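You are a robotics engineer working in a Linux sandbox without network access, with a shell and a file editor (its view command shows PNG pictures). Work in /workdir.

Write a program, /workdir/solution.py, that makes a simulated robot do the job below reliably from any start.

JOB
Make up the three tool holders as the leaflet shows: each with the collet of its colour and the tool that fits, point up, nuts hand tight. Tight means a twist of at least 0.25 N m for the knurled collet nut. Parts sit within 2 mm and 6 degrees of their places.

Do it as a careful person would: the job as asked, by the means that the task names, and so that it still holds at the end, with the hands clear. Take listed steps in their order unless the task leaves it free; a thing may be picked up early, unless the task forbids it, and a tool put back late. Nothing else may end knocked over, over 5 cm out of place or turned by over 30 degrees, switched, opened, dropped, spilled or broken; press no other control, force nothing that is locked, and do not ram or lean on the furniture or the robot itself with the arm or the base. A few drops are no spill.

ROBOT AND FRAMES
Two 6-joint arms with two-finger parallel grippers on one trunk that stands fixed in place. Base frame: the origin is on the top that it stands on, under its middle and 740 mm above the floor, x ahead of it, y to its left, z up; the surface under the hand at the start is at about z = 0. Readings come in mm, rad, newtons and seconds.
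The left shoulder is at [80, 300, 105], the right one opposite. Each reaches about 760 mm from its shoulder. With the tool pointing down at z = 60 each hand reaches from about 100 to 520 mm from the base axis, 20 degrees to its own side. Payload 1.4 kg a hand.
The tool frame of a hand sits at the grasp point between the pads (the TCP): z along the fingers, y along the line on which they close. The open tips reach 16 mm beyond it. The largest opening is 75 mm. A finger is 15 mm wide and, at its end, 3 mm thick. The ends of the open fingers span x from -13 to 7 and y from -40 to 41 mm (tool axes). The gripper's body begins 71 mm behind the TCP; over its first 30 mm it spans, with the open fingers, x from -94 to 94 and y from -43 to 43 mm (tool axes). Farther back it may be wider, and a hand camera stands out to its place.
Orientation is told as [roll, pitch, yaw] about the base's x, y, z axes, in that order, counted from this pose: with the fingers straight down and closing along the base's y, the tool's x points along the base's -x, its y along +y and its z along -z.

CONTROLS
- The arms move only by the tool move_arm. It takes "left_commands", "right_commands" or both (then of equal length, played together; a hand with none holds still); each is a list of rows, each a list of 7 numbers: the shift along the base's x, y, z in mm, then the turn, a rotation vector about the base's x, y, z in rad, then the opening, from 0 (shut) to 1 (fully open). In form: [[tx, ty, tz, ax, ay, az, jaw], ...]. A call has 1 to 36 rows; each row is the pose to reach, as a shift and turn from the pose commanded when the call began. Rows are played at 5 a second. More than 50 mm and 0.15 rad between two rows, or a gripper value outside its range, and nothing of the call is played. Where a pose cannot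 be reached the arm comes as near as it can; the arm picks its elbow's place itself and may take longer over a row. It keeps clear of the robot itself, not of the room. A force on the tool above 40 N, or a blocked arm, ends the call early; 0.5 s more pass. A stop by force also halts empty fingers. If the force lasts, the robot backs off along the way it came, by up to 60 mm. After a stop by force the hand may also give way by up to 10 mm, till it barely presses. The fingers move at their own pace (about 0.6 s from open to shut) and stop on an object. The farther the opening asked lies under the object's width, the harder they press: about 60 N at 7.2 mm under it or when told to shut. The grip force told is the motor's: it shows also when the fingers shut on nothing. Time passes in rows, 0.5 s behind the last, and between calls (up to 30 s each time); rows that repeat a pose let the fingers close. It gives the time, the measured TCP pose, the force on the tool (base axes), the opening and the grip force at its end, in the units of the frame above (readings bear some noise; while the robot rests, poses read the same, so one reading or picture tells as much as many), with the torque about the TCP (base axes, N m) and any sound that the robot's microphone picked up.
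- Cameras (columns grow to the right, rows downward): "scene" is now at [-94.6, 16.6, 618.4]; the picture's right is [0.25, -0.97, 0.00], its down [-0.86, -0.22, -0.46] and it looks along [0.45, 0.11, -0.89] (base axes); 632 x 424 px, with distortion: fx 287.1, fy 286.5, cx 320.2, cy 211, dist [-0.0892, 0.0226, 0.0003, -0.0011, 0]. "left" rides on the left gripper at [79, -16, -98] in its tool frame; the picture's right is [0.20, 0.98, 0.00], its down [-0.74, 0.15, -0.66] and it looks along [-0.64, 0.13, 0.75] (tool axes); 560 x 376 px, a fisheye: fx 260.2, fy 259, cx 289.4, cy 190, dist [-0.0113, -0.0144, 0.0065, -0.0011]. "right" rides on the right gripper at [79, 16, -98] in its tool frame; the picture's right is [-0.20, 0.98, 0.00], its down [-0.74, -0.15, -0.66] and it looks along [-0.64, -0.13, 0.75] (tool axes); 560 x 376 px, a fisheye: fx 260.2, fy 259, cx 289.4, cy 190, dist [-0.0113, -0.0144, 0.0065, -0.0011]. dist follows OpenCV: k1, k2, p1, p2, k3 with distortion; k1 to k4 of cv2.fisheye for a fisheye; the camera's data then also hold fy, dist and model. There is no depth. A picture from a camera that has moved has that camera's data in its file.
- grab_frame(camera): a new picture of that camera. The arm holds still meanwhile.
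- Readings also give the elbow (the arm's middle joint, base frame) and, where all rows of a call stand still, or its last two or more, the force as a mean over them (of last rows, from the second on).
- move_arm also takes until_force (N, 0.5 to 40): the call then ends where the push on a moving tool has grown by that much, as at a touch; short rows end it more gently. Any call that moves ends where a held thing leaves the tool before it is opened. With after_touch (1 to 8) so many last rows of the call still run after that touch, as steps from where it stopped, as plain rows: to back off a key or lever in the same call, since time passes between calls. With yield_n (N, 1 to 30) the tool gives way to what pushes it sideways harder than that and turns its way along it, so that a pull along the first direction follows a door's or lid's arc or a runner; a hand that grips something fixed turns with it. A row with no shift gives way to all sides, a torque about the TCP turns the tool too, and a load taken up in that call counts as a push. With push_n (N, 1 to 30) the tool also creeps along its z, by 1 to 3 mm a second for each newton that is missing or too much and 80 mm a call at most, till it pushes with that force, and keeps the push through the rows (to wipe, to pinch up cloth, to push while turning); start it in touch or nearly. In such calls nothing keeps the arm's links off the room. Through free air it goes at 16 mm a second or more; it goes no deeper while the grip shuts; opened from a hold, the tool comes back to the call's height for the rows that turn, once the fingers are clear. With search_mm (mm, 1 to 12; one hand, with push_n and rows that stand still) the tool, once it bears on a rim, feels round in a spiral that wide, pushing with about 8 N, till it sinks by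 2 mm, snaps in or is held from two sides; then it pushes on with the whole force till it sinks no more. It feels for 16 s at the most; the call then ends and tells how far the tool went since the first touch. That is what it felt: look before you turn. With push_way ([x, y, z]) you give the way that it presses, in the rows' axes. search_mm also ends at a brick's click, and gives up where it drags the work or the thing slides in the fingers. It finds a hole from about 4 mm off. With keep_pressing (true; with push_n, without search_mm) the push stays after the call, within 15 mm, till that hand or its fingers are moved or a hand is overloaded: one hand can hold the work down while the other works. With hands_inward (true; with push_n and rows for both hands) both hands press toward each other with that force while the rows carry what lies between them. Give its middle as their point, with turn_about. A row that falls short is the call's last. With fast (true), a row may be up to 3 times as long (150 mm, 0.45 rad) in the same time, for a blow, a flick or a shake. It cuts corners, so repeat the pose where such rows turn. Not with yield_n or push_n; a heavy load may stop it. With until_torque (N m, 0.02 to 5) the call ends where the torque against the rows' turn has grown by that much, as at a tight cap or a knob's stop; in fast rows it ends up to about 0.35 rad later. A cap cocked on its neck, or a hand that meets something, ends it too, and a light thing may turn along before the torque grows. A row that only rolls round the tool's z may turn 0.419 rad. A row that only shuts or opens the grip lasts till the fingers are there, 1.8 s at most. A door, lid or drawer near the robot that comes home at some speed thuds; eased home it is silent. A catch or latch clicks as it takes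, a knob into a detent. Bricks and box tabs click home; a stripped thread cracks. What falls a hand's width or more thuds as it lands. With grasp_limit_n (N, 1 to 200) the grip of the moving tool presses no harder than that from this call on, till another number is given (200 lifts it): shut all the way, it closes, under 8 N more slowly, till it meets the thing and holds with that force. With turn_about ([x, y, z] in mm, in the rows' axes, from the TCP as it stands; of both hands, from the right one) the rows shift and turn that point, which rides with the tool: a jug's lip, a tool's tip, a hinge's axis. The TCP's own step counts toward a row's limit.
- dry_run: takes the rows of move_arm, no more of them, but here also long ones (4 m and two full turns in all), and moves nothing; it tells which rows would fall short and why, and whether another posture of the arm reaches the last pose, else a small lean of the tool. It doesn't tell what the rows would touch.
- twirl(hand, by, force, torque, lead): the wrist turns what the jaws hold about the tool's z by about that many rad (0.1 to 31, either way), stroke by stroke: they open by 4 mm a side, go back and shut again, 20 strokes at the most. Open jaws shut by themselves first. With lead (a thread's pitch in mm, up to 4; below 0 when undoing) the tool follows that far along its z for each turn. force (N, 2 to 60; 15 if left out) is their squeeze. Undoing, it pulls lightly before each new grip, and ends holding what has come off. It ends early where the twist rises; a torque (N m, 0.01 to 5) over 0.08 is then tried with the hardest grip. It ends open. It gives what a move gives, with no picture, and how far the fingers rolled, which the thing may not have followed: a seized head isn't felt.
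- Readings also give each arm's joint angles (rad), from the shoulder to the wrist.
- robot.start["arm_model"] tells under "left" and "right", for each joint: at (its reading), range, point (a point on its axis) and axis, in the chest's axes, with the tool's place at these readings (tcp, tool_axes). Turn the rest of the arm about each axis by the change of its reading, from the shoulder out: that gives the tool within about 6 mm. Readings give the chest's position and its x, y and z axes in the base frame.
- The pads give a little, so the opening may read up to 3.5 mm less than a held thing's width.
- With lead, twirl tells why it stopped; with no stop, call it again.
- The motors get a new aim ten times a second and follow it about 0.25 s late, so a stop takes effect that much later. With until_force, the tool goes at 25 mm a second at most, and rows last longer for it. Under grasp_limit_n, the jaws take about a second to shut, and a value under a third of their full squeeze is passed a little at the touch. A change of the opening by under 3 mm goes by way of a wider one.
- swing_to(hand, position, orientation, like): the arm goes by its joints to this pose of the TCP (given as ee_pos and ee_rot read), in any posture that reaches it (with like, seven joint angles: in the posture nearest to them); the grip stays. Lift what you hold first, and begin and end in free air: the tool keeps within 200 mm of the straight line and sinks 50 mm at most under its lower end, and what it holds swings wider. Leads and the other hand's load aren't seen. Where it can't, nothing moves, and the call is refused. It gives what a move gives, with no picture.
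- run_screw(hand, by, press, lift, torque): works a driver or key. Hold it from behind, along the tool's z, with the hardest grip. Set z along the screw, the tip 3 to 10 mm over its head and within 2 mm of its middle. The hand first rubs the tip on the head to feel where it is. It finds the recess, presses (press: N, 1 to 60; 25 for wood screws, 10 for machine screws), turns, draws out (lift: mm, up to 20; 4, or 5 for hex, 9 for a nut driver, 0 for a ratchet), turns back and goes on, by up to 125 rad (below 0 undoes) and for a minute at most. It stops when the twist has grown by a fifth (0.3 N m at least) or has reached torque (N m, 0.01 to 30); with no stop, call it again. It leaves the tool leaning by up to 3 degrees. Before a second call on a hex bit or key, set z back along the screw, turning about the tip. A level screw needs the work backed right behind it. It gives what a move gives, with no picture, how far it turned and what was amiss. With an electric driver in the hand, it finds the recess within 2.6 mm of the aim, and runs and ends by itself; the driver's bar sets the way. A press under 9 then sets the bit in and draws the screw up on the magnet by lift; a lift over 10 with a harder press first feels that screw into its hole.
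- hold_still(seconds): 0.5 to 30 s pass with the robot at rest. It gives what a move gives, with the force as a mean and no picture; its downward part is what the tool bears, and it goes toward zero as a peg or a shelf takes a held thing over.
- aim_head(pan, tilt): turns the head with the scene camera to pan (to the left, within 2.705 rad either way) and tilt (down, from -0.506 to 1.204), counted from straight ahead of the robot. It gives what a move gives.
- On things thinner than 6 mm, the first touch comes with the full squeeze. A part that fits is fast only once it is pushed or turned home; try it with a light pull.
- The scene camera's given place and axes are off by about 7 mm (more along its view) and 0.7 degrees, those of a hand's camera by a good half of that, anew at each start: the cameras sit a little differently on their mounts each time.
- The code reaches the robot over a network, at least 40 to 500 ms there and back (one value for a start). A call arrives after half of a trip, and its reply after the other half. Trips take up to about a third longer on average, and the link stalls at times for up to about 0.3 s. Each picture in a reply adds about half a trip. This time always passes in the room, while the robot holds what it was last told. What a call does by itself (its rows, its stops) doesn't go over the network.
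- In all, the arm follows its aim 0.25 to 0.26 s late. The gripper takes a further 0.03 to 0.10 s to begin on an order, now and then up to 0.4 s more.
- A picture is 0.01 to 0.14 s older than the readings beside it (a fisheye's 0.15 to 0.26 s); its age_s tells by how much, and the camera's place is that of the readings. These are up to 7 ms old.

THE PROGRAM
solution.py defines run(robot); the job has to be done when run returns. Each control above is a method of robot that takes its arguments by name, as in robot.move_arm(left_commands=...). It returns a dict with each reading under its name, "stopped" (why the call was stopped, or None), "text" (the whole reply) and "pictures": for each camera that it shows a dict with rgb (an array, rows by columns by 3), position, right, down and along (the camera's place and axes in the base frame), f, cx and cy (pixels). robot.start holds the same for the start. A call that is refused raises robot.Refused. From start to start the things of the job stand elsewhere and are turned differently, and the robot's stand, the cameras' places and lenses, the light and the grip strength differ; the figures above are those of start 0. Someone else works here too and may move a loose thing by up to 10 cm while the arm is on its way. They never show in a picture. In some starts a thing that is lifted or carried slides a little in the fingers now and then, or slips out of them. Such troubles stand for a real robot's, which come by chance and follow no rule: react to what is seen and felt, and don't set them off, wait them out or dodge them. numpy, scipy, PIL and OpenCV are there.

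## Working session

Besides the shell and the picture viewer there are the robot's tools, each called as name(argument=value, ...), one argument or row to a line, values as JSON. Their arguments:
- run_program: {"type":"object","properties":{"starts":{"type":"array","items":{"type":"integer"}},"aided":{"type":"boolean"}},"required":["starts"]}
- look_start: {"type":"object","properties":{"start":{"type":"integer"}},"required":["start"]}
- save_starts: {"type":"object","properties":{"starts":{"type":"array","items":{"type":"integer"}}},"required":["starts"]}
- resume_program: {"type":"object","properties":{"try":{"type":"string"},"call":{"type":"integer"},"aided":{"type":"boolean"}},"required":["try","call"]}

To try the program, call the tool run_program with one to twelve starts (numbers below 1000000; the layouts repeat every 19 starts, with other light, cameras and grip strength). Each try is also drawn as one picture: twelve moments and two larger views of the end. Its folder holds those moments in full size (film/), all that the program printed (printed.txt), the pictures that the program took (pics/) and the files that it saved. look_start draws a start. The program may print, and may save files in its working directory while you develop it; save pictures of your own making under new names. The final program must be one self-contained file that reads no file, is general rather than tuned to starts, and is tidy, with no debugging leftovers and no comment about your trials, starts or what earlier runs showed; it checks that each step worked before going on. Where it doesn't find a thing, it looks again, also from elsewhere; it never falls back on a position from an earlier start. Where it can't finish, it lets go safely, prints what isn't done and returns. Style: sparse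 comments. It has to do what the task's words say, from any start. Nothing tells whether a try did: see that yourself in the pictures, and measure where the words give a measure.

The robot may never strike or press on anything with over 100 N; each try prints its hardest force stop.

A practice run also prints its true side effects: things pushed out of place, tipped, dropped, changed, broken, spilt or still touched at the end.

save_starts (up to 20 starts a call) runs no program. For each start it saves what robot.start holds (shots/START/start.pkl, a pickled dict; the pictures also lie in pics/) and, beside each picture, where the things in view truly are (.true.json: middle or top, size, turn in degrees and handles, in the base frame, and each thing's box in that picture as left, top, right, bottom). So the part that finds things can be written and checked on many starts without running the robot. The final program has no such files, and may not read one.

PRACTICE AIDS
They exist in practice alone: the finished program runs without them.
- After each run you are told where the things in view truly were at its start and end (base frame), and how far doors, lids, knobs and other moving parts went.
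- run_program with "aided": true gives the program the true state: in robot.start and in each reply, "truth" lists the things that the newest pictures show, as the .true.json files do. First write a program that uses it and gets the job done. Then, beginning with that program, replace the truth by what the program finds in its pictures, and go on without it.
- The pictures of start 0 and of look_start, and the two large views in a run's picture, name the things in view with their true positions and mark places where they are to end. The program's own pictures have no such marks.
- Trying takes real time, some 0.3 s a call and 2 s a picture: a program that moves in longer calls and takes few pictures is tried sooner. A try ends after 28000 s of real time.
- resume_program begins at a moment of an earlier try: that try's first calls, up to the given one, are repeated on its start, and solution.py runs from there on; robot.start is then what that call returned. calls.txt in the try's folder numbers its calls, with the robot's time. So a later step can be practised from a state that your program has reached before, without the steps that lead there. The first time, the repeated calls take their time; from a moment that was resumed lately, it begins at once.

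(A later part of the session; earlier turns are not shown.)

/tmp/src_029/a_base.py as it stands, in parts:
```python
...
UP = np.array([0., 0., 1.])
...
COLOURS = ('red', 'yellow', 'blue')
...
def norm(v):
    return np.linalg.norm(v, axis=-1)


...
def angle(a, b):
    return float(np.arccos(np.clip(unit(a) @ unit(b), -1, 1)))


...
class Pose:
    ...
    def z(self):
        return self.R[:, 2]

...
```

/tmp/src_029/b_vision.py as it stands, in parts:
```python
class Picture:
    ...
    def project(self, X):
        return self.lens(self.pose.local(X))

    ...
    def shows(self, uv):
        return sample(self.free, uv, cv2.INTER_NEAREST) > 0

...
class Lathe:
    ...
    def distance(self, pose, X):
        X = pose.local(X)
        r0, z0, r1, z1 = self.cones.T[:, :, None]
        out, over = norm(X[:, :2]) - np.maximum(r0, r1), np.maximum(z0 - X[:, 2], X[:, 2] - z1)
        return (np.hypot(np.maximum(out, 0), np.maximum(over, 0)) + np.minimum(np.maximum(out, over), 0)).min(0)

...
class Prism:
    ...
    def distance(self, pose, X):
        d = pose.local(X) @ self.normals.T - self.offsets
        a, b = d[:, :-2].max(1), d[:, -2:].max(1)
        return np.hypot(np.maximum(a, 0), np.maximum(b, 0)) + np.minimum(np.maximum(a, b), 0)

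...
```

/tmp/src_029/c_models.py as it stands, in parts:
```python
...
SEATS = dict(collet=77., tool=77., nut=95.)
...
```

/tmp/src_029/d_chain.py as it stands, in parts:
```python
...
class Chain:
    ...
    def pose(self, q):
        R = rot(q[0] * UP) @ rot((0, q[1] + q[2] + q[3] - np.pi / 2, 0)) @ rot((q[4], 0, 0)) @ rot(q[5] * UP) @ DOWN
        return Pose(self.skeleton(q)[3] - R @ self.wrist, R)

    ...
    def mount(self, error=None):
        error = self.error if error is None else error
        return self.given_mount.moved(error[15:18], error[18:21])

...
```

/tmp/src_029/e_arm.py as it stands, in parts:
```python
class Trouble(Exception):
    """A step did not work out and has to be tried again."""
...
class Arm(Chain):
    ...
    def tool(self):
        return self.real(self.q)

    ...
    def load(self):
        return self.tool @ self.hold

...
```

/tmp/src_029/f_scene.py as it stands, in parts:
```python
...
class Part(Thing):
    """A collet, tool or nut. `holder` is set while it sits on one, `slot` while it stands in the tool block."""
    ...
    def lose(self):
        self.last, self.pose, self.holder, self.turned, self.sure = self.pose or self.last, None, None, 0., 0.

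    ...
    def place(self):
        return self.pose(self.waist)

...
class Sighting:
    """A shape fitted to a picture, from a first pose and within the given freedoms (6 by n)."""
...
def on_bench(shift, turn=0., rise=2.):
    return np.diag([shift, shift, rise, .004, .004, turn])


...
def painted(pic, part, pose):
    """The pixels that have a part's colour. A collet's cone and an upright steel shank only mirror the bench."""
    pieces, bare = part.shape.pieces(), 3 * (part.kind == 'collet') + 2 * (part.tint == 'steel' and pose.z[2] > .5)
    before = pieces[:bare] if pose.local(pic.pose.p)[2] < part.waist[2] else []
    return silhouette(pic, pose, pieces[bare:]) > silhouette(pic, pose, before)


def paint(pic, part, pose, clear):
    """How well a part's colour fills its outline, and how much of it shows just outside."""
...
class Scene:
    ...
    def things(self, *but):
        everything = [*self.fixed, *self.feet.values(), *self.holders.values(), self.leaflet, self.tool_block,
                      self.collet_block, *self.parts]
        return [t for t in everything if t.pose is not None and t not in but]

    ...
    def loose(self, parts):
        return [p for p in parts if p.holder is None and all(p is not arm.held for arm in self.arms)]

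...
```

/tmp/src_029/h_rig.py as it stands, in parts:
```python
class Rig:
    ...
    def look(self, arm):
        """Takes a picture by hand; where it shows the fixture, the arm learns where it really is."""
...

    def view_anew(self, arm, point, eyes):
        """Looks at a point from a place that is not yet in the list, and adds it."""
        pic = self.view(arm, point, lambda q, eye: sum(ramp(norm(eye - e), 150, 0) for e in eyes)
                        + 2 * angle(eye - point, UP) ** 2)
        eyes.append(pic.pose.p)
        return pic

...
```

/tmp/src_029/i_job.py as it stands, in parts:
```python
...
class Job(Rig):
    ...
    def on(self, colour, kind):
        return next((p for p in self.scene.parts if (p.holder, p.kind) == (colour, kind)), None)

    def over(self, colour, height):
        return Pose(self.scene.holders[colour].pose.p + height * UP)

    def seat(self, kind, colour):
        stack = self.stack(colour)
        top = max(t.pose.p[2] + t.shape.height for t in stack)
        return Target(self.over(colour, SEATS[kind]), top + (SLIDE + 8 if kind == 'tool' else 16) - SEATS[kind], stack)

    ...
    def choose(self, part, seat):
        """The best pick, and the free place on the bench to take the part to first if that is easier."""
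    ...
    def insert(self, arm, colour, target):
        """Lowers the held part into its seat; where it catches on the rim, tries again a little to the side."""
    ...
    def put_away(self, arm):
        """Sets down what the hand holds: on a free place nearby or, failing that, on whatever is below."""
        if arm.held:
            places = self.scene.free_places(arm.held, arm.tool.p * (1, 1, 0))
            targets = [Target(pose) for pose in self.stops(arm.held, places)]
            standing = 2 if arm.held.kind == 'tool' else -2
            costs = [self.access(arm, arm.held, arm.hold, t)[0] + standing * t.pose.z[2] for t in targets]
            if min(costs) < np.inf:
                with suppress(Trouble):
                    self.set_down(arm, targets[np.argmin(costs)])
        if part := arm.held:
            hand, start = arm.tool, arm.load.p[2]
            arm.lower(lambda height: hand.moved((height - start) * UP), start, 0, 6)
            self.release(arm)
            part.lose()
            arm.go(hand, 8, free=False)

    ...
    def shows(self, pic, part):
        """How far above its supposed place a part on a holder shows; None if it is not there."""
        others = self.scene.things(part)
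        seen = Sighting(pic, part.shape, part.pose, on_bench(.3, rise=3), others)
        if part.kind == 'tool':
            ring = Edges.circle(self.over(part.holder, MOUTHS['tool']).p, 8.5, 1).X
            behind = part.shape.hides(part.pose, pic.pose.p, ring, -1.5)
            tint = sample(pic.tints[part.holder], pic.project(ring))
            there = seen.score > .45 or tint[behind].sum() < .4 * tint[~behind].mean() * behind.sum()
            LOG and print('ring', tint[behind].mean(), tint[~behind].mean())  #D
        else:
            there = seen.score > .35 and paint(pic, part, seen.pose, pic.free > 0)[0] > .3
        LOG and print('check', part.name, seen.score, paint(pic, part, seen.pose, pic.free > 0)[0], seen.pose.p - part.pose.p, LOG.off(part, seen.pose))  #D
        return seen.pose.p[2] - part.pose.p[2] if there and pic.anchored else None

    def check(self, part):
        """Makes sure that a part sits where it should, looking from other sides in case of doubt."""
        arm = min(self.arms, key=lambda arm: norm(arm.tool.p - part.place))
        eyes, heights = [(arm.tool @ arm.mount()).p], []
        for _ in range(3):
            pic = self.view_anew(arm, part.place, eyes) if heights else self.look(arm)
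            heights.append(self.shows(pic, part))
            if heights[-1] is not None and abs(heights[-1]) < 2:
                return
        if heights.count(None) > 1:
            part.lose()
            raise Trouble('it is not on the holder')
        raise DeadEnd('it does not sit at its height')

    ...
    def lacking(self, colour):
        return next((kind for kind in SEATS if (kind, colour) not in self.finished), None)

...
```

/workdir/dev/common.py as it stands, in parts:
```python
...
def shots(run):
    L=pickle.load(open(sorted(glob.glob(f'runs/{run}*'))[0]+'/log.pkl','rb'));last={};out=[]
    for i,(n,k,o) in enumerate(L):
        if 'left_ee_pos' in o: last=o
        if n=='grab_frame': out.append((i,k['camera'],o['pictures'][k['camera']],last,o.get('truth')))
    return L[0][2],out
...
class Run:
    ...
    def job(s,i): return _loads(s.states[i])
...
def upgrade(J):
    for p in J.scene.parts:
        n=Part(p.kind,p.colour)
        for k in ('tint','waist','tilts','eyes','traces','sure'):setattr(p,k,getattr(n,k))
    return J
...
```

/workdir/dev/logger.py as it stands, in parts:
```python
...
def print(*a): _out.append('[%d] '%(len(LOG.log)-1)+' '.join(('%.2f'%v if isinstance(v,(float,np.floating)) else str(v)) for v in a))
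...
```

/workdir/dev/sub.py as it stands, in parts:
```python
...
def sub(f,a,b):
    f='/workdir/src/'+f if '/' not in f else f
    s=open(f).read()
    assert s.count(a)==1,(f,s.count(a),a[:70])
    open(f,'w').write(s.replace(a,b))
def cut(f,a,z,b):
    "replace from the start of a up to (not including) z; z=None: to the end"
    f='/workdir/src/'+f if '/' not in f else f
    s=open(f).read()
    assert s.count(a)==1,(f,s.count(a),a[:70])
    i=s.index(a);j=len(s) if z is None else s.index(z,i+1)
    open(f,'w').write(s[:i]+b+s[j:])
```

```bash
cd /workdir; cat > dev/t_check.py <<'E'
from common import *
import copy
rows=[]
for d in sorted(glob.glob('runs/02[789]_*'))[int(sys.argv[1])::2]:
    R=Run(os.path.basename(d))
    for i,(n,k,o) in enumerate(R.L):
        if n!='grab_frame' or k['camera']=='scene' or i not in R.states:continue
        pic,J,a=R.pic(i);pic.anchored=True
        if a.held or a.views<1 or norm(a.trim.p)==0:continue
        S=J.scene
        for c in COLOURS:
            lack=J.lacking(c);kinds=list(SEATS)
            todo=[(lack,0)] if lack and not J.on(c,lack) else []
            prev=kinds[kinds.index(lack)-1] if lack in('tool','nut') else 'nut' if lack is None else None
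            if prev and (lack is None or not J.on(c,lack)):todo.append((prev,1))
            for kind,there in todo:
                part=J.on(c,kind) if there else Part(kind,None if kind=='nut' else c)
                if not there:part.holder,part.pose=c,J.over(c,SEATS[kind])
                dist=norm(pic.pose.p-part.place);sl=angle(pic.pose.p-part.place,UP)
                ins=painted(pic,part,part.pose);vis=(ins&(pic.free>0)).sum()/(ins.sum()+1)
                if dist>330 or vis<.6 or not pic.shows(pic.project(part.place)):continue
                seen=Sighting(pic,part.shape,part.pose,on_bench(.3,rise=3),S.things(part))
                h=J.shows(pic,part)
                rows.append((os.path.basename(d),i,c,kind,there,dist,sl,vis,seen.score,*paint(pic,part,seen.pose,pic.free>0),seen.pose.p[2]-part.pose.p[2],h is not None))
pickle.dump(rows,open(f'/tmp/check{sys.argv[1]}.pkl','wb'))
E
cd dev; time (python3 t_check.py 0 & python3 t_check.py 1; wait)
```

```text
real	0m55.718s
user	1m30.923s
sys	0m2.561s
```

```bash
cd /workdir; cat > dev/t_check2.py <<'E'
import pickle,numpy as np
rows=sum((pickle.load(open(f'/tmp/check{i}.pkl','rb')) for i in (0,1)),[])
np.set_printoptions(suppress=True,precision=2,linewidth=170)
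for kind in('collet','tool','nut'):
  for there in (1,0):
    for lo,hi in((0,.25),(.25,.4),(.4,.6),(.6,.9),(.9,1.2),(1.2,2)):
        r=[x for x in rows if x[3]==kind and x[4]==there and lo<=x[6]<hi]
        if r:
            a=np.array([x[8:12] for x in r]);ok=np.array([x[12] and abs(x[11])<2 for x in r]);sh=np.array([x[12] for x in r])
            print(kind,there,lo,len(r),'ok',ok.sum(),'wrong height',(sh&~ok).sum(),'score',np.percentile(a[:,0],[0,10,50,90,100]),'paint',np.percentile(a[:,1],[0,10,50,90,100]))
E
python3 dev/t_check2.py
```

```text
collet 1 0.25 3 ok 3 wrong height 0 score [0.58 0.58 0.59 0.63 0.64] paint [0.96 0.96 0.96 0.97 0.97]
collet 1 0.4 17 ok 17 wrong height 0 score [0.62 0.66 0.74 0.79 0.82] paint [0.75 0.88 0.96 0.98 0.98]
collet 1 0.6 191 ok 191 wrong height 0 score [0.56 0.61 0.7  0.79 0.85] paint [0.56 0.92 0.95 0.96 0.97]
collet 1 0.9 75 ok 75 wrong height 0 score [0.53 0.59 0.71 0.78 0.83] paint [0.81 0.87 0.91 0.95 0.97]
collet 1 1.2 99 ok 97 wrong height 2 score [0.36 0.5  0.59 0.72 0.79] paint [0.66 0.77 0.84 0.89 0.96]
collet 0 0.25 2 ok 0 wrong height 2 score [0.37 0.37 0.37 0.37 0.37] paint [0.63 0.65 0.71 0.78 0.79]
collet 0 0.4 14 ok 0 wrong height 2 score [0.31 0.32 0.36 0.45 0.54] paint [0.1  0.15 0.26 0.41 0.46]
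collet 0 0.6 31 ok 0 wrong height 0 score [0.15 0.28 0.35 0.44 0.48] paint [0.   0.03 0.23 0.4  0.48]
collet 0 0.9 77 ok 0 wrong height 0 score [0.08 0.2  0.36 0.48 0.51] paint [0. 0. 0. 0. 0.]
collet 0 1.2 120 ok 0 wrong height 0 score [0.   0.18 0.32 0.5  0.59] paint [0. 0. 0. 0. 0.]
tool 1 0 1 ok 1 wrong height 0 score [0.61 0.61 0.61 0.61 0.61] paint [0.8 0.8 0.8 0.8 0.8]
tool 1 0.4 72 ok 71 wrong height 1 score [0.3  0.4  0.45 0.5  0.64] paint [0.27 0.34 0.47 0.59 0.67]
tool 1 0.6 160 ok 157 wrong height 3 score [0.27 0.38 0.62 0.75 0.83] paint [0.18 0.34 0.49 0.59 0.77]
tool 1 0.9 64 ok 63 wrong height 1 score [0.34 0.49 0.76 0.86 0.91] paint [0.36 0.38 0.44 0.58 0.8 ]
tool 1 1.2 32 ok 28 wrong height 1 score [0.   0.39 0.73 0.81 0.84] paint [0.09 0.36 0.53 0.94 0.99]
tool 0 0.25 3 ok 0 wrong height 0 score [0.22 0.22 0.23 0.26 0.26] paint [0. 0. 0. 0. 0.]
tool 0 0.4 11 ok 0 wrong height 0 score [0.03 0.06 0.12 0.16 0.16] paint [0.   0.   0.   0.21 0.32]
tool 0 0.6 175 ok 1 wrong height 0 score [0.02 0.04 0.08 0.12 0.43] paint [0.   0.   0.02 0.07 0.67]
tool 0 0.9 88 ok 6 wrong height 2 score [0.01 0.03 0.07 0.19 0.32] paint [0.   0.   0.01 0.21 0.91]
tool 0 1.2 99 ok 14 wrong height 11 score [0.   0.01 0.13 0.25 0.4 ] paint [0.   0.   0.15 0.99 1.  ]
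nut 1 0.4 48 ok 48 wrong height 0 score [0.53 0.58 0.66 0.73 0.81] paint [0.7  0.7  0.79 0.81 0.82]
nut 1 0.6 68 ok 68 wrong height 0 score [0.58 0.59 0.69 0.75 0.79] paint [0.7  0.72 0.78 0.82 0.83]
nut 1 0.9 34 ok 34 wrong height 0 score [0.61 0.65 0.74 0.81 0.83] paint [0.72 0.73 0.75 0.82 0.84]
nut 1 1.2 101 ok 101 wrong height 0 score [0.43 0.6  0.63 0.69 0.79] paint [0.61 0.79 0.83 0.91 0.99]
nut 0 0 1 ok 0 wrong height 0 score [0.18 0.18 0.18 0.18 0.18] paint [0.3 0.3 0.3 0.3 0.3]
nut 0 0.25 1 ok 0 wrong height 0 score [0.3 0.3 0.3 0.3 0.3] paint [0.18 0.18 0.18 0.18 0.18]
nut 0 0.4 84 ok 0 wrong height 0 score [0.15 0.18 0.22 0.27 0.31] paint [0.09 0.12 0.16 0.24 0.36]
nut 0 0.6 152 ok 0 wrong height 0 score [0.08 0.12 0.16 0.22 0.28] paint [0.02 0.1  0.14 0.23 0.3 ]
nut 0 0.9 72 ok 0 wrong height 0 score [0.1  0.12 0.18 0.25 0.3 ] paint [0.05 0.09 0.14 0.18 0.25]
nut 0 1.2 43 ok 0 wrong height 5 score [0.11 0.2  0.27 0.4  0.48] paint [0.01 0.08 0.18 0.34 0.38]
```

```bash
cd /workdir; grep -c "slipped" runs/02[3-9]_*/log.txt | grep -v ':0'; grep -E "TROUBLE" runs/02[7-9]_*/log.txt | cut -c6-120; cat dev/t_map.py; python3 - <<'E'
import pickle,numpy as np
rows=sum((pickle.load(open(f'/tmp/check{i}.pkl','rb')) for i in (0,1)),[])
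for k in('collet','nut'):
  for t in (1,0):
    a=np.array([x[8]+x[9] for x in rows if x[3]==k and x[4]==t and .3<x[6]<1.2]);print(k,t,np.sort(a)[[0,1,2,3,-4,-3,-2,-1]].round(2))
for x in rows:
    if x[3]=='tool' and x[6]<1.2 and (x[12] and abs(x[11])<2)!=x[4]:print(x[:5],np.round(x[5:],2))
E
```

```text
runs/024_start101/log.txt:1
runs/024_start115/log.txt:2
runs/024_start118/log.txt:1
runs/024_start123/log.txt:1
runs/025_start130/log.txt:3
runs/025_start133/log.txt:3
runs/025_start134/log.txt:3
runs/025_start135/log.txt:3
runs/025_start136/log.txt:3
runs/025_start137/log.txt:3
runs/026_start138/log.txt:8
runs/026_start140/log.txt:8
runs/026_start144/log.txt:5
runs/026_start149/log.txt:7
runs/027_start217/log.txt:1
runs/027_start218/log.txt:1
runs/028_start200/log.txt:1
runs/028_start213/log.txt:1
runs/028_start214/log.txt:1
runs/028_start216/log.txt:1
runs/029_start262/log.txt:1
027_start205/log.txt:[120] TROUBLE collet blue it stands elsewhere
027_start217/log.txt:[66] TROUBLE collet yellow it slipped out of the fingers
027_start218/log.txt:[243] TROUBLE nut red it slipped out of the fingers
028_start200/log.txt:[37] TROUBLE collet red it slipped out of the fingers
028_start207/log.txt:[256] TROUBLE nut red it stands elsewhere
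028_start211/log.txt:[95] TROUBLE collet blue it stands elsewhere
028_start213/log.txt:[97] TROUBLE collet blue it slipped out of the fingers
028_start214/log.txt:[100] TROUBLE collet blue it slipped out of the fingers
028_start214/log.txt:[102] TROUBLE collet blue stopped in row 1 (left hand): the held thing left the tool; the comm
028_start216/log.txt:[64] TROUBLE collet yellow it slipped out of the fingers
028_start224/log.txt:[530] TROUBLE nut blue it stands elsewhere
028_start236/log.txt:[358] TROUBLE nut red it stands elsewhere
029_start241/log.txt:[49] TROUBLE collet yellow it stands elsewhere
029_start262/log.txt:[115] TROUBLE collet blue it slipped out of the fingers
029_start266/log.txt:[42] TROUBLE collet red it does not sit at its height
029_start266/log.txt:[108] TROUBLE collet red it is not on the holder
029_start266/log.txt:[113] TROUBLE collet red it is out of reach
029_start266/log.txt:[124] TROUBLE collet red it is out of reach
029_start266/log.txt:[135] TROUBLE collet red it is out of reach
029_start266/log.txt:[146] TROUBLE collet red it is out of reach
029_start266/log.txt:[157] TROUBLE collet red it is out of reach
029_start266/log.txt:[174] TROUBLE collet red it is out of reach
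029_start266/log.txt:[200] TROUBLE collet red it is out of reach
029_start266/log.txt:[273] TROUBLE collet red the collet for the red holder is nowhere to be seen
029_start266/log.txt:[589] TROUBLE collet red it is out of reach
029_start266/log.txt:[606] TROUBLE collet red it is out of reach
029_start266/log.txt:[623] TROUBLE collet red it is out of reach
029_start266/log.txt:[640] TROUBLE collet red it is out of reach
029_start266/log.txt:[657] TROUBLE collet red it is out of reach
029_start266/log.txt:[674] TROUBLE collet red it is out of reach
029_start266/log.txt:[700] TROUBLE collet red it is out of reach
029_start266/log.txt:[726] TROUBLE collet red it is out of reach
029_start266/log.txt:[799] TROUBLE collet red the collet for the red holder is nowhere to be seen
__name__='x';exec(open('/workdir/dev/t_plan.py').read())
J=setup(4);S=J.scene;kind=sys.argv[1]
for a in J.arms:a.rest=stance(a,1.5*a.side,370,230,.55);a.views=4
part=dict(tool=S.tools['blue'],collet=S.collets['blue'],nut=S.nuts[0])[kind]
for t in S.parts+[S.collet_block]:t.pose=None
S.tool_block.pose=Pose((0,900,0));S.leaflet.pose=None
for r in (70,85,100,115,130,150,180,300,420,470,520,560,600):
    o=[]
    for h in range(0,360,30):
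        a=-.5;part.pose=part.resting(J.arms[1].base*(1,1,0)+r*heading(a),heading(a+np.radians(h)));part.last=part.pose
        o.append(min(J.access(J.arms[1],part,hold,Target(part.level))[0] for hold,c in holds(part,part.pose,part.pose)))
    print(r,np.round(o,1),flush=True)
collet 1 [1.24 1.4  1.41 1.42 1.78 1.79 1.8  1.8 ]
collet 0 [0.09 0.09 0.1  0.15 0.79 0.82 0.99 1.16]
nut 1 [1.26 1.3  1.3  1.31 1.61 1.61 1.62 1.64]
nut 0 [0.11 0.16 0.17 0.18 0.52 0.52 0.52 0.54]
('027_start212', 372, 'blue', 'tool', 1) [ 1.5667e+02  4.4000e-01  1.0000e+00  4.0000e-01  4.5000e-01  1.0000e-01
 -2.7900e+00  1.0000e+00]
('028_start216', 155, 'yellow', 'tool', 0) [1.985e+02 8.600e-01 1.000e+00 1.100e-01 3.000e-02 5.000e-02 0.000e+00
 1.000e+00]
('028_start216', 341, 'yellow', 'tool', 1) [1.5513e+02 6.3000e-01 1.0000e+00 6.7000e-01 5.5000e-01 2.0000e-02
 3.6600e+00 1.0000e+00]
('029_start250', 376, 'yellow', 'tool', 1) [1.4898e+02 6.7000e-01 1.0000e+00 4.8000e-01 5.7000e-01 4.0000e-02
 3.6500e+00 1.0000e+00]
('028_start214', 321, 'red', 'tool', 1) [293.35   1.07   1.     0.76   0.47   0.     3.11   1.  ]
('028_start214', 446, 'yellow', 'tool', 1) [1.3696e+02 6.3000e-01 1.0000e+00 4.9000e-01 5.9000e-01 3.0000e-02
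 4.3500e+00 1.0000e+00]
('029_start266', 108, 'blue', 'tool', 0) [274.4    0.94   1.     0.32   0.43   0.5   -0.43   1.  ]
('029_start266', 113, 'blue', 'tool', 0) [2.8365e+02 1.0600e+00 1.0000e+00 7.0000e-02 6.0000e-01 6.1000e-01
 0.0000e+00 1.0000e+00]
('029_start266', 124, 'yellow', 'tool', 0) [ 1.3036e+02  9.5000e-01  1.0000e+00  7.0000e-02  6.0000e-02  1.4000e-01
 -1.6000e-01  1.0000e+00]
('029_start266', 135, 'yellow', 'tool', 0) [ 1.2888e+02  9.5000e-01  1.0000e+00  5.0000e-02  6.0000e-02  1.7000e-01
 -3.0000e-02  1.0000e+00]
('029_start266', 146, 'yellow', 'tool', 0) [1.2892e+02 9.5000e-01 1.0000e+00 5.0000e-02 5.0000e-02 1.5000e-01
 2.1000e-01 1.0000e+00]
('029_start266', 157, 'yellow', 'tool', 0) [ 1.3064e+02  9.5000e-01  1.0000e+00  6.0000e-02  7.0000e-02  1.5000e-01
 -4.0000e-02  1.0000e+00]
```

```bash
cd /workdir; cat dev/t_cases.py dev/cases.py dev/t_plan.py; cat src/d_chain.py; cat dev/state.py dev/x_slip.py
```

```text
exec(open('/workdir/dev/common.py').read())
import time
def case(c):
    B=upgrade(_loads(c['state']));S=B.scene;pic=Picture(c['data']);pic.pose=Pose(*c['pose'])
    if c['cam']!='scene':
        a=B.arms[HANDS.index(c['cam'])];pic.free[grown(gripper_mask(pic,a.mount(),a.gap),3)]=0;S.hide_arms(pic,[B.other(a)])
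    else:S.hide_arms(pic,B.arms)
    return pic,B,S,S.parts[c['j']]
if __name__=='__main__':
  n=np.zeros((2,3),int);t0=time.time()
  for c in pickle.load(open('/tmp/cases.pkl','rb')):
    if c['kind']!=sys.argv[1] or sys.argv[2:] and c['colour']!=sys.argv[2]:continue
    pic,B,S,part=case(c);parts=S.loose([q for q in S.parts if q.shape is part.shape]);TRIED.clear()
    F=S.sightings(pic,parts)[:len(parts)];mid=lambda f:f.pose(UP*part.shape.height/2)
    ok=lambda f,t:abs(np.degrees(angle(f.pose.z,UP))-t[1])<20 and norm(mid(f)-t[0])<15
    tag=f"{c['r']}:{c['i']}:{c['kind']}:{c['colour']} {c['cam'][0]}"
    for f in F:
        if not any(ok(f,t) for t in c['truth']):n[int(pic.fisheye),2]+=1;print(tag,'FALSE',mid(f).round(),'t%d'%np.degrees(angle(f.pose.z,UP)),'m%.2f'%f.merit,f.why,[(t[0].round().tolist(),t[1]) for t in c['truth'] if norm(t[0]-mid(f))<60])
    for t in sorted(c['truth'],key=lambda t:norm(t[0]-part.last.p))[:1]:
        vis=S.clear_of(pic,[])[tuple(np.clip(pic.project(t[0]).astype(int),0,np.array(pic.free.shape[::-1])-1)[::-1])]
        if any(ok(f,t) for f in F):n[int(pic.fisheye),0]+=1
        elif vis:
            n[int(pic.fisheye),1]+=1;near=sorted((f for f in TRIED if ok(f,t)),key=lambda f:-f.merit)
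            if pic.fisheye:print(tag,'MISS',int(t[0][2]),t[1],near and ('m%.2f'%near[0].merit,near[0].why.round(2).tolist()))
  print(n.tolist(),(time.time()-t0)/n.sum())
# collects pictures taken while a part was astray -> /tmp/cases.pkl
exec(open('/workdir/dev/common.py').read())
out=[]
for d in sorted(glob.glob('runs/022_*')):
    r=d[5:];R=Run(r);s=int(r.split('start')[1])%19;T=json.load(open(f'shots/{s}/pics/000_scene.true.json'))['things'];F=np.array([t for t in T if 'magn' in t['name']][0]['centre'])*(1,1,0)-(360,460,0)
    count={}
    for i,(n,k,o) in enumerate(R.L):
        if n!='grab_frame' or i not in R.states or i<20:continue
        B=R.job(i-1);S=B.scene
        if any(a.held for a in B.arms):continue
        for j,p in enumerate(S.parts):
            if p.last is None or p.holder or p.slot is not None:continue
            if k['camera']=='scene' and p.kind=='tool':continue
            if k['camera']!='scene':
                a=B.arms[HANDS.index(k['camera'])]
                if norm(a.tool.p-(p.pose or p.last).p)>230 or a.tool.p[2]<40:continue
            key=j,k['camera']=='scene';count[key]=count.get(key,0)+1
            if count[key]>(7 if p.kind=='tool' else 4 if p.kind=='nut' else 3):continue
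            pic,J,a=R.pic(i)
            if not pic.fisheye:S.register(pic,J.HEAD_DOUBT)
            nm='nut' if p.kind=='nut' else p.colour+'-r' if p.kind=='collet' else dict(red='thin',yellow='drill',blue='thick')[p.colour]
            tr=[(S.fixture(np.array(t['centre'])-F),t['tilt']) for t in o.get('truth',()) if nm in t['name'] and t['centre'][2]<85]
            out.append(dict(r=r,i=i,j=j,kind=p.kind,colour=p.colour,data=o['pictures'][k['camera']],cam=k['camera'],pose=(pic.pose.p,pic.pose.R),state=R.states[i-1],truth=tr))
pickle.dump(out,open('/tmp/cases.pkl','wb'))
from collections import Counter;print(Counter((c['kind'],c['colour'] if c['kind']=='tool' else '',c['cam']=='scene') for c in out))
exec(open('/workdir/dev/common.py').read())
import time
class Fake:
    def __init__(s,st):s.start=st
def setup(s):
    d=pickle.load(open(f'shots/{s}/start.pkl','rb'));T=json.load(open(f'shots/{s}/pics/000_scene.true.json'))['things']
    J=Job(Fake(d));S=J.scene;g=lambda n:[t for t in T if n in t['name']]
    P=lambda t,a=0:Pose(np.array(t['centre'])*(1,1,0),rot(UP*np.radians(t['yaw']+90)*a))
    S.fixture=Pose(P(g('magn')[0]).p-(360,460,0));poses=holder_poses(S.fixture)
    S.holders={c:Thing(c,HOLDER,p) for c,p in zip(COLOURS,poses)};S.fixed+=[Thing('plate',PLATE,S.fixture)]+[Thing('lug',LUG,p@Pose((34,0,0))) for p in poses]
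    S.leaflet.pose=P(g('leaflet')[0],1)@Pose((-96,0,0));S.tool_block.pose=P(g('tool block')[0],1);S.collet_block.pose=P(g('collet block')[0],1)
    for c,n in zip(COLOURS,('thin','drill','thick')):S.collets[c].pose=P(g(c+'-r')[0]);S.tools[c].pose=P(g(n)[0]).moved(4*UP) if g(n) else None
    for t in S.tools.values():
        if t.pose is None:t.pose=Pose([p for p in S.tool_block.pose(TOOL_SLOTS) if all(u.pose is None or norm(u.pose.p-p)>9 for u in S.tools.values())][0])
    for n,t in zip(S.nuts,g('nut')):n.pose=P(t)
    for t in S.tools.values():t.slot=0
    for a in J.arms:a.given_mount=Pose((79,-16*np.sign(a.base[1]),-98))
    return J
if __name__=='__main__':
  for s in map(int,sys.argv[1:]) if sys.argv[1:] else range(19):
    t0=time.time();J=setup(s);S=J.scene;o=[]
    def drive(arm,q,gap=None):
        path=Room(S,arm,max(gap or 0,arm.gap)).route(arm.q,q,25 if arm.views else 45);n=len(arm.paced(path,35));arm.q=q;arm.aim=arm.pose(q);arm.gap=gap or arm.gap
        if n>42:o.append(f'<long {n}>')
    J.drive=drive
    def at(arm,pose):arm.q=arm.solve(pose);arm.aim=arm.pose(arm.q)
    try:
        for arm in J.arms:
            def look(arm):
                arm.views+=1
                if len(sys.argv)==2:print(arm.q)
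                class P:anchored=False
                return P
            J.look=look;J.calibrate(arm)
            arm.rest=stance(arm,1.5*np.sign(arm.base[1]),370,230,.55);J.park(arm)
        for kind,c in product(SEATS,COLOURS):
            parts=S.loose(dict(collet=[S.collets[c]],tool=[S.tools[c]],nut=S.nuts)[kind])
            part=J.share(parts,c)
            def pick(part,arm,hold,spin):
                g=hand_at(part.pose.moved(40*UP),spin,hold);J.travel(arm,arm.solve(g),part.width+18)
                o.append(f'{arm.name[0]}{np.arctan2(-hold.z[0],-hold.z[2]):.2f}:{J.access(arm,part,hold,Target(part.pose))[0]:.1f}'.replace('0.','.'));arm.held,arm.hold,arm.gap=part,hold,part.width
            def down(arm,t):
                co,sp=J.access(arm,arm.held,arm.hold,t);J.travel(arm,arm.solve(hand_at(t.pose.moved(t.rise*UP),sp,arm.hold)));arm.held.pose=t.pose;arm.held=None
                if not t.skip:o.append('>%d,%d>'%tuple(t.pose.p[:2]))
                if co>.5:o.append('(%.1f)'%co)
            J.pick,J.set_down=pick,down
            for k in range(3):
                if not any(a.held for a in J.arms):J.fetch(part,J.seat(kind,c))
            down([a for a in J.arms if a.held][0],J.seat(kind,c))
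            part.pose,part.holder=J.over(c,SEATS[kind]),c
            if kind=='nut':a,h,f,l=J.strokes(part);o.append(f'[{a.name[0]}{angle(h.z,-UP):.2f} {f-l:.1f}]'.replace('0.','.'))
    except Trouble as e:o.append('TROUBLE '+str(e))
    print(s,*o,round(time.time()-t0))
@cache
def hand_balls(gap, camera_y):
    balls = []
    for z in (14.5, 8, 1, -7, -16, -26, -37, -48, -60):
        near, far, inner, outer = (np.interp(-z, -FINGER[:, 0], FINGER[:, i]) for i in (1, 2, 3, 4))
        r = (outer - inner) / 2
        for x in np.linspace(near - r, far + r, int((near - far) / (r + 4)) + 1):
            balls += [(x, side * (gap / 2 + inner + r), z, 1.25 * r) for side in (-1, 1)]
    wide = max(gap / 2 + 6, 25)
    balls += [(x, y, -80, 18) for x in (-11, -35, -60, -84) for y in np.linspace(-wide, wide, 5)]
    balls += [(-44, 0, -125, 42), (-84, 0, -166, 46), (80, camera_y, -100, 24)]
    balls += [(x, camera_y, z, 14) for x, z in ((55, -113), (35, -122), (15, -131))]
    return np.array(balls, float)


class Chain:
    """An arm's geometry, and a running estimate of how the real hand differs from its readings.

    Joints: yaw, shoulder, elbow, wrist pitch, wrist side, roll.
    Errors: six joint zeros, shift and tilt of the base, sag of four joints, the camera's mount.
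    """

    SPREAD = np.r_[np.radians([1, 1, 1, 3, 3, 3]), 14, 14, 8, np.radians([.3, .6, .2, .2, .25, .2]),
                   3, 3, 3, np.radians([.35] * 3)]
    LEVERS = np.array([400, 400, 350, 220, 170, 90])
    PLAY = np.radians([.15, .06, .06, .1, .12, .15])

    def __init__(self, model, chest):
        used = [0, 1, 3, 4, 5, 6]
        point, axis = np.array(model['point'])[used] + chest, np.array(model['axis'])[used]
        tool = Pose(np.array(model['tcp']) + chest, Rotation.from_matrix(np.array(model['tool_axes']).T).as_matrix())
        wrist = point[5] + axis[5] * ((point[4] - point[5]) @ axis[5])
        self.base = np.r_[point[0, :2], point[1, 2]]
        self.wrist = tool.local(wrist)
        self.links = norm(np.diff([self.base, *point[1:4], wrist], axis=0))
        out = unit((wrist - self.base) * (1, 1, 0))
        sign = np.sign((axis * [UP, *[np.cross(UP, out)] * 3, out, -tool.z]).sum(1))
        spans = np.array(model['range'])[used] - np.array(model['at'])[used, None]
        self.limits = np.sort(self.joints(tool)[:, None] + sign[:, None] * spans)
        self.error = np.zeros(21)
        self.error[13:15] = np.radians([.5, .3])
        self.info = np.diag(self.SPREAD ** -2.)
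        self.given_mount, self.trim, self.side = None, Pose(), np.sign(self.base[1])

    def joints(self, pose):
        offset, upper, fore, hand = self.links
        w = pose(self.wrist) - self.base
        yaw = np.arctan2(w[1], w[0])
        R = rot(-yaw * UP) @ pose.R @ DOWN
        pitch, side, roll = np.arctan2(R[0, 2], R[2, 2]), -np.arcsin(np.clip(R[1, 2], -1, 1)), np.arctan2(*R[1, :2])
        r, z = np.hypot(w[0], w[1]) - offset + hand * np.sin(pitch), w[2] + hand * np.cos(pitch)
        elbow = np.arccos(np.clip((r * r + z * z - upper ** 2 - fore ** 2) / (2 * upper * fore), -1, 1))
        shoulder = np.arctan2(r, z) - np.arctan2(fore * np.sin(elbow), upper + fore * np.cos(elbow))
        return np.array([yaw, shoulder, elbow, pitch + np.pi / 2 - shoulder - elbow, side, roll])

    def skeleton(self, q):
        """Shoulder, elbow, wrist pitch joint and wrist centre."""
        lean = np.array([np.pi / 2, q[1], q[1] + q[2], q[1] + q[2] + q[3] + np.pi / 2])
        steps = self.links[:, None] * (np.sin(lean)[:, None] * heading(q[0]) + np.cos(lean)[:, None] * UP)
        return self.base + np.cumsum(steps, 0)

    def pose(self, q):
        R = rot(q[0] * UP) @ rot((0, q[1] + q[2] + q[3] - np.pi / 2, 0)) @ rot((q[4], 0, 0)) @ rot(q[5] * UP) @ DOWN
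        return Pose(self.skeleton(q)[3] - R @ self.wrist, R)

    def bias(self, q, error):
        weight = self.pose(q)((-35, 0, -100))
        arms = weight - self.skeleton(q)
        levers = np.r_[arms[:3] @ heading(q[0]), -arms[3] @ heading(q[0] + np.pi / 2)] / 100
        return error[:6] + np.r_[0, error[11:15] * (levers - (3, 2.5, 0, 0)), 0]

    def footing(self, error):
        return self.trim @ Pose().moved(error[6:9], (*error[9:11], 0), self.base)

    def mount(self, error=None):
        error = self.error if error is None else error
        return self.given_mount.moved(error[15:18], error[18:21])

    def real(self, q, error=None):
        error = self.error if error is None else error
        return self.footing(error) @ self.pose(q + self.bias(q, error))

    def solve(self, real):
        """Motor angles that bring the real hand to a pose."""
        q = self.joints(self.footing(self.error).inv() @ real)
        return q - self.bias(q - self.error[:6], self.error)

    def slack(self, q):
        """How far the joints stay from their ends, and the elbow from being stretched."""
        return min((q - self.limits[:, 0]).min(), (self.limits[:, 1] - q).min(), (q[2] - .3) / 2)

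    def body(self, q, gap):
        """Centres and radii of balls that cover the hand and the arm."""
        balls = hand_balls(round(gap), -16 * self.side)
        joints = self.footing(self.error)(self.skeleton(q))
        links = np.concatenate([np.linspace(joints[i], joints[i + 1], n)[1:] for i, n in enumerate((7, 7, 3))])[1:]
        return np.r_[self.real(q)(balls[:, :3]), links], np.r_[balls[:, 3], np.full(len(links), 50)]

    def leeway(self, q, gap):
        """How far the hand stays from where the robot would refuse to come nearer to itself."""
        balls = hand_balls(round(gap), -16 * self.side)
        X = self.pose(q)(balls[:, :3])
        shoulder, elbow = self.skeleton(q)[:2]
        upper = np.clip((X - shoulder) @ unit(elbow - shoulder), 0, self.links[1])[:, None] * unit(elbow - shoulder)
        foot = np.abs(X - np.where(X[:, 1:2] * self.side > 0, (1, 1, 0), (1, -1, 0)) * self.base)
        apart = [norm(X - shoulder) - 49, norm(X - shoulder - upper) - 32,
                 norm(np.maximum(foot - (0, 0, 85), 0)) - 49, norm(np.maximum(foot - (30, 88, 55), 0)) - 12]
        return (apart - balls[:, 3]).min()

    def learn(self, residual, covariance):
        before, weight = self.error, np.linalg.inv(covariance)
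        for _ in range(2):
            r = residual(self.error)
            J = np.array([(residual(self.error + d) - r) for d in np.diag(1e-3 * self.SPREAD)]).T / (1e-3 * self.SPREAD)
            info = self.info + J.T @ weight @ J
            self.error = self.error - np.linalg.solve(info, J.T @ weight @ r + self.info @ (self.error - before))
        self.info = info

    def camera_doubt(self, q):
        """Covariances of the camera's pose: from play in the joints, and from the errors' estimate."""
        camera = self.real(q) @ self.mount()
        play = np.array([np.r_[camera.to(self.real(q + d) @ self.mount())] for d in np.diag(self.PLAY)])
        J = np.array([np.r_[camera.to(self.real(q, self.error + d) @ self.mount(self.error + d))]
                      for d in np.diag(1e-3 * self.SPREAD)]).T / (1e-3 * self.SPREAD)
        return play.T @ play + np.diag([.4] * 3 + [.0015] * 3) ** 2, J @ np.linalg.solve(self.info, J.T)


# state.py run call  -> /tmp/state.py to be added to a build
import sys,glob,pickle,base64
ex,st=pickle.load(open(sorted(glob.glob(f'/workdir/runs/{sys.argv[1]}*'))[0]+'/extra.pkl','rb'))
open('/tmp/state.py','w').write('_STATE=%r\n'%base64.b64encode(st[int(sys.argv[2])]))

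# practice only: lets parts fall in their first travel, and leaves out the tightening
_play=Arm.play;_fell=set();_rng=[]
_P=dict(collet=.6,tool=.8,nut=.6)
def _play2(s,path,gap=None,**o):
    if not _rng:_rng.append(np.random.default_rng(int(abs(s.robot.start['left_ee_pos'][2]*1000+s.robot.start['right_ee_pos'][0]*10))))
    r=_rng[0]
    if s.held and id(s.held) not in _fell and len(path)>4 and norm(s.pose(path[-1]).p[:2]-s.aim.p[:2])>30:
        _fell.add(id(s.held))
        if r.random()<_P[s.held.kind]:
            part=s.held;n=min(int(r.choice([0,1,1,1,2,2,3,4,6])),len(path))
            if n:_play(s,path[:n])
            s.held=None;s.grip(part.width+12);s.held=part;print('DROP',part.name,n,s.load.p)
            s.grip(0)
    return _play(s,path,gap,**o)
Arm.play=_play2
Job.tighten=lambda s,nut:None
```

```bash
cd /workdir; python3 - <<'E'
import sys;sys.path.insert(0,'dev')
from sub import *
sub('h_rig.py','''    def view_anew(self, arm, point, eyes):''','''    def view_anew(self, arm, point, eyes, slant=0.):''')
sub('h_rig.py','''+ 2 * angle(eye - point, UP) ** 2)''','''+ 2 * (angle(eye - point, UP) - slant) ** 2)''')
sub('i_job.py','''            there = seen.score > .45 or tint[behind].sum() < .4 * tint[~behind].mean() * behind.sum()
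''','''            covers = tint[behind].sum() < .4 * tint[~behind].mean() * behind.sum()
            there = seen.score > (.22 if covers else .45)
''')
sub('i_job.py','''seen.score > .35 and paint(pic, part, seen.pose, pic.free > 0)[0] > .3
''','''seen.score + paint(pic, part, seen.pose, pic.free > 0)[0] > 1.2
''')
cut('i_job.py','''        """Makes sure that a part sits where''','''            part.lose()
            raise Trouble('it is not on the holder')''','''        """Makes sure that a part sits where it should. In case of doubt, the majority of slanting views decides."""
        arm = min(self.arms, key=lambda arm: norm(arm.tool.p - part.place))
        eyes, heights = [(arm.tool @ arm.mount()).p], []
        while len(heights) < 5 and heights.count(None) < 3:
            pic = self.view_anew(arm, part.place, eyes, .75) if heights else self.look(arm)
            heights.append(self.shows(pic, part))
            if sum(height is not None and abs(height) < 2 for height in heights) > len(heights) / 2:
                return
        if heights.count(None) > 1:
''')
E
grep -c "out of reach" runs/02[2-9]_*/log.txt | grep -v ':0'; grep -h "^\[[0-9]*\] check" runs/02[789]*/log.txt | awk '{print $3}' | sort | uniq -c; grep -A6 -h "check tool" runs/028_start216/log.txt | grep check; cat runs/029_start266/log.txt | sed -n 1,10p >/dev/null; dev/p 029_start266 30 125 | cut -c1-200 | grep -v look | head -60
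```

```text
runs/022_start1/log.txt:5
runs/022_start10/log.txt:1
runs/022_start2/log.txt:3
runs/022_start3/log.txt:2
runs/022_start6/log.txt:22
runs/022_start63/log.txt:7
runs/024_start118/log.txt:2
runs/025_start130/log.txt:19
runs/025_start133/log.txt:3
runs/025_start134/log.txt:22
runs/025_start135/log.txt:25
runs/025_start136/log.txt:2
runs/029_start266/log.txt:15
    107 collet
    202 nut
    103 tool
[231] check tool for the red holder 0.62 0.36 [-0.08  0.09  0.36] 
[268] check tool for the yellow holder 0.74 0.52 [-0.04  0.06 -0.27] 
[299] check tool for the blue holder 0.58 0.32 [ 0.   -0.15  0.23] 
[32] measure collet red 0.61 [-0.16 -0.28 -0.11] 
[34] regard 0.60 [-0.02 -0.06 -0.02]  
[35]   > stopped in row 11 (left hand): the held thing left the tool; the commanded pose is now the measured one
[38] check collet red 0.37 0.17 [-0.05  0.02 -3.2 ] 
[40] check collet red 0.39 0.74 [ 0.08  0.06 -5.99] 
[42] check collet red 0.43 0.65 [ 0.02 -0.06 -5.25] 
[42] TROUBLE collet red it does not sit at its height
[43] glance 0.79 358 [-0.1 -4.5  4.9] [ 0.3 -0.3  0.3]
[43] PLAN collet yellow 0.02 left 0.20 -0.42 [200.42 157.     0.1 ] None
[48] measure collet yellow 0.51 [-0.46  0.32 -0.32] 
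[56] measure collet yellow 0.48 [-0.04  0.32 -0.14] 
[58] regard 0.58 [ 0.06 -0.09  0.05]  
[60] regard 0.58 [ 0.19 -0.05  0.17]  
[67] regard 0.53 [ 0.16 -0.13  0.14]  
[67] hover (0, 0) [ -0.32  -0.31 101.07] [ 3.2 -1.4  0.8]
[68]   sank [ 0.25  0.12 99.62] [ 2.3 -1.7  0.5]
[69]   sank [ 0.03 -0.22 97.12] [ 2.5 -2.7  0.9]
[70]   sank [-0.19 -0.07 94.42] [ 1.7 -1.   0.6]
[71]   sank [-0.03 -0.15 90.72] [ 1.9 -0.6 -0.4]
[72]   sank [ 0.04 -0.53 84.12] [ 0.5 -0.3  1. ]
[76] check collet yellow 0.65 0.93 [ 0.07  0.13 -0.4 ] 
[77] glance 0.78 333 [-0.3 -3.8  5.4] [ 0.3 -0.3  0.2]
[77] PLAN collet blue 0.01 left 0.20 0.84 [207.78 433.09   0.61] None
[82] measure collet blue 0.64 [ 0.41 -1.16 -0.14] 
[86] measure collet blue 0.57 [0.74 1.01 0.02] 
[88] regard 0.59 [ 0.04 -0.04  0.04]  
[90] regard 0.64 [0.27 0.03 0.25]  
[94] regard 0.65 [0.02 0.01 0.02]  
[94] hover (0, 0) [ -0.21  -0.14 102.37] [ 3.7 -3.1  1.1]
[95]   sank [ -0.17  -0.6  100.47] [ 1.1 -2.3 -0.3]
[96]   sank [-0.   -0.74 97.07] [ 2.6 -3.2  0.3]
[97]   sank [ 0.06 -0.62 93.87] [ 2.6 -2.4  0.2]
[98]   sank [ 0.01 -0.53 90.97] [ 2.3 -2.4  0.1]
[99]   sank [ 0.31 -0.41 83.88] [ 2.1 -2.3  1.5]
[103] check collet blue 0.64 0.93 [-0.    0.01  0.09] 
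[104] check collet red 0.00 0.00 [0. 0. 0.] 
[106] check collet red 0.40 0.40 [-0.01  0.1  -4.96] 
[108] check collet red 0.42 0.12 [-0.05  0.01 -3.33] 
[108] TROUBLE collet red it is not on the holder
[109] glance 0.80 349 [ 0.  -4.2  5.2] [ 0.3 -0.3  0.3]
[111] glance 0.81 355 [-0.1 -4.3  5.2] [ 0.3 -0.3  0.3]
[113] TROUBLE collet red it is out of reach
[114] glance 0.79 338 [ 0.1 -3.6  5.5] [ 0.3 -0.2  0.2]
[116] glance 0.80 351 [-0.  -4.2  5.2] [ 0.3 -0.3  0.3]
[119] glance 0.80 270 [ 0.  -2.9  5.3] [ 0.2 -0.3  0.2]
[122] glance 0.80 271 [ 0.1 -3.   5.4] [ 0.2 -0.3  0.2]
[124] TROUBLE collet red it is out of reach
[125] glance 0.80 349 [ 0.  -3.9  5. ] [ 0.3 -0.3  0.2]
```

```bash
cd /workdir; python3 - <<'E'
import glob,re,numpy as np
D={}
for f in glob.glob('runs/02[4-9]*/log.txt'):
    for l in open(f):
        m=re.match(r'\[(\d+)\] check (\w+)(.*?) (\d\.\d\d) (\d\.\d\d) \[(.*?)\]',l)
        if m:D.setdefault(m[2],[]).append((float(m[4])+(float(m[5]) if m[2]!='tool' else 0),f[5:-8],m[1],m[3][-12:],m[4],m[5],m[6].split()[-1]))
for k,v in D.items():
    print(k,len(v))
    for x in sorted(v)[:14]:print('  ',*x)
E
cat > dev/t_stuck.py <<'E'
exec(open('/workdir/dev/common.py').read())
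import re
for f in sorted(glob.glob('runs/02[2-9]*/log.txt')):
    L=[l for l in open(f) if 'TROUBLE' in l and 'it is out of reach' in l]
    if not L:continue
    R=Run(f[5:-8]);seen=set()
    for l in L:
        i=int(l[1:l.index(']')]);kind,c=l.split()[2:4]
        for j in (i,i-1,i-2,i-3):
            if j not in R.states:continue
            J=upgrade(R.job(j));S=J.scene
            ps=[p for p in S.loose(dict(collet=[S.collets[c]],tool=[S.tools[c]],nut=S.nuts)[kind]) if p.pose and p.last]
            if ps:break
        for p in ps:
            key=kind,tuple((p.place/25).round())
            if key in seen:continue
            seen.add(key)
            near=sorted((t.shape.distance(t.pose,p.pose(UP*np.c_[np.linspace(0,p.shape.height,9)])).min()-p.shape.radius,t.name) for t in S.things(p))[:3]
            try:cost=J.choose(p,J.seat(kind,c))[0]
            except Exception as e:cost=repr(e)
            print(f[5:-8],j,kind,c,p.place.round(),p.pose.z.round(1),cost,[(round(d),n) for d,n in near],flush=True)
E
python3 dev/t_stuck.py
```

```text
collet 173
   0.0 029_start266 104 e red holder 0.00 0.00 0.
   0.54 029_start266 108 e red holder 0.42 0.12 -3.33
   0.54 029_start266 38 e red holder 0.37 0.17 -3.2
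   0.8 029_start266 106 e red holder 0.40 0.40 -4.96
   0.95 026_start140 231 ellow holder 0.53 0.42 1.29
   1.08 029_start266 42 e red holder 0.43 0.65 -5.25
   1.13 029_start266 40 e red holder 0.39 0.74 -5.99
   1.38 026_start138 165 ellow holder 0.65 0.73 -0.29
   1.46 025_start133 80 ellow holder 0.51 0.95 0.52
   1.47 025_start133 51 e red holder 0.53 0.94 -0.83
   1.48 028_start214 159  blue holder 0.59 0.89 -0.08
   1.49 026_start140 311  blue holder 0.66 0.83 -0.1
   1.5 024_start123 90 ellow holder 0.56 0.94 -0.54
   1.5099999999999998 027_start202 48 e red holder 0.57 0.94 -0.08
tool 167
   0.06 025_start130 410  blue holder 0.06 0.01 -0.
   0.09 025_start130 412  blue holder 0.09 0.20 -2.47
   0.19 025_start130 408  blue holder 0.19 0.99 -0.61
   0.27 028_start224 234  blue holder 0.27 0.27 1.97
   0.28 024_start123 250  blue holder 0.28 0.44 0.56
   0.28 027_start205 404  blue holder 0.28 0.37 0.
   0.3 024_start101 236  blue holder 0.30 0.80 -0.46
   0.3 024_start117 237  blue holder 0.30 0.29 -0.28
   0.3 029_start243 264  blue holder 0.30 0.39 1.08
   0.31 028_start201 205  blue holder 0.31 0.43 0.03
   0.31 028_start213 270  blue holder 0.31 0.35 0.13
   0.31 029_start255 243  blue holder 0.31 0.44 -0.73
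   0.31 029_start262 269  blue holder 0.31 0.24 -3.6
   0.34 024_start101 234  blue holder 0.34 0.39 0.16
nut 299
   0.30000000000000004 024_start110 550  0.17 0.13 -2.74
   0.35 024_start110 554  0.22 0.13 -5.59
   0.41 024_start110 552  0.29 0.12 -5.46
   1.2 024_start123 355  0.50 0.70 -0.34
   1.2400000000000002 024_start123 607  0.56 0.68 -1.04
   1.25 027_start218 351  0.53 0.72 -0.34
   1.2599999999999998 024_start101 567  0.57 0.69 -0.53
   1.27 024_start101 325  0.58 0.69 -0.12
   1.27 024_start116 535  0.59 0.68 -0.86
   1.27 028_start216 637  0.59 0.68 -0.61
   1.2799999999999998 027_start212 579  0.59 0.69 -0.97
   1.28 028_start200 602  0.60 0.68 -0.75
   1.29 024_start123 477  0.50 0.79 -0.5
   1.29 028_start211 371  0.58 0.71 -0.35
022_start1 95 collet yellow [360.  29.  14.] [-0.5 -0.9  0.1] inf [(-1, 'plate'), (1, 'lug'), (14, 'red holder')]
022_start2 251 tool red [ 308. -423.   30.] [ 0.6  0.8 -0. ] inf [(-1, 'tool block'), (3, 'tool for the blue holder'), (8, 'tool for the yellow holder')]
022_start6 456 nut yellow [ 162. -249.   10.] [ 0. -0.  1.] inf [(39, 'arm plate'), (39, 'plate'), (51, 'yellow holder')]
022_start63 443 nut yellow [ 156. -267.   10.] [0. 0. 1.] 3.4103593152449623 [(33, 'plate'), (34, 'arm plate'), (39, 'arm')]
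022_start63 458 nut yellow [ 25. 560.  12.] [ 0. -0. -1.] 2.0919779685588886 [(137, 'arm plate'), (199, 'arm'), (456, 'collet block')]
024_start118 344 tool blue [ 388. -479.    4.] [0.9 0.4 0. ] 3.857742432559983 [(65, 'tool block'), (192, 'leaflet'), (214, 'plate')]
024_start118 857 tool blue [ 423. -445.    4.] [0.9 0.4 0. ] 3.677218349706642 [(70, 'tool block'), (151, 'leaflet'), (197, 'plate')]
025_start130 422 tool blue [ 188. -333.    6.] [ 0.4 -0.9  0. ] 5.401856062662741 [(3, 'tool block'), (64, 'arm plate'), (64, 'arm')]
025_start130 449 tool blue [ 187. -332.    6.] [ 0.4 -0.9 -0. ] 5.339934112874479 [(2, 'tool block'), (63, 'arm plate'), (63, 'arm')]
025_start133 282 tool blue [ 422. -190.    4.] [ 0.9 -0.4 -0. ] 4.10431625401856 [(-9, 'tool block'), (113, 'plate'), (155, 'blue holder')]
025_start134 137 tool red [ 216. -342.   29.] [-0.3 -1.  -0. ] 2.8365361108307705 [(-1, 'tool block'), (18, 'tool for the blue holder'), (61, 'plate')]
025_start134 201 tool yellow [ 261. -203.    5.] [-0.1 -1.  -0. ] 5.575247594293809 [(5, 'plate'), (21, 'blue holder'), (37, 'tool block')]
025_start135 284 tool yellow [ 300. -397.   32.] [ 0. -1.  0.] 5.985969589143938 [(-1, 'tool block'), (1, 'tool for the blue holder'), (52, 'plate')]
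025_start135 337 tool blue [ 194. -332.    6.] [-1.  -0.2 -0. ] 5.720893039709647 [(11, 'plate'), (46, 'arm plate'), (51, 'blue holder')]
025_start136 304 tool blue [ 225. -444.   32.] [ 0.9  0.3 -0. ] 4.968825035383302 [(-2, 'tool block'), (94, 'arm plate'), (153, 'arm')]
```

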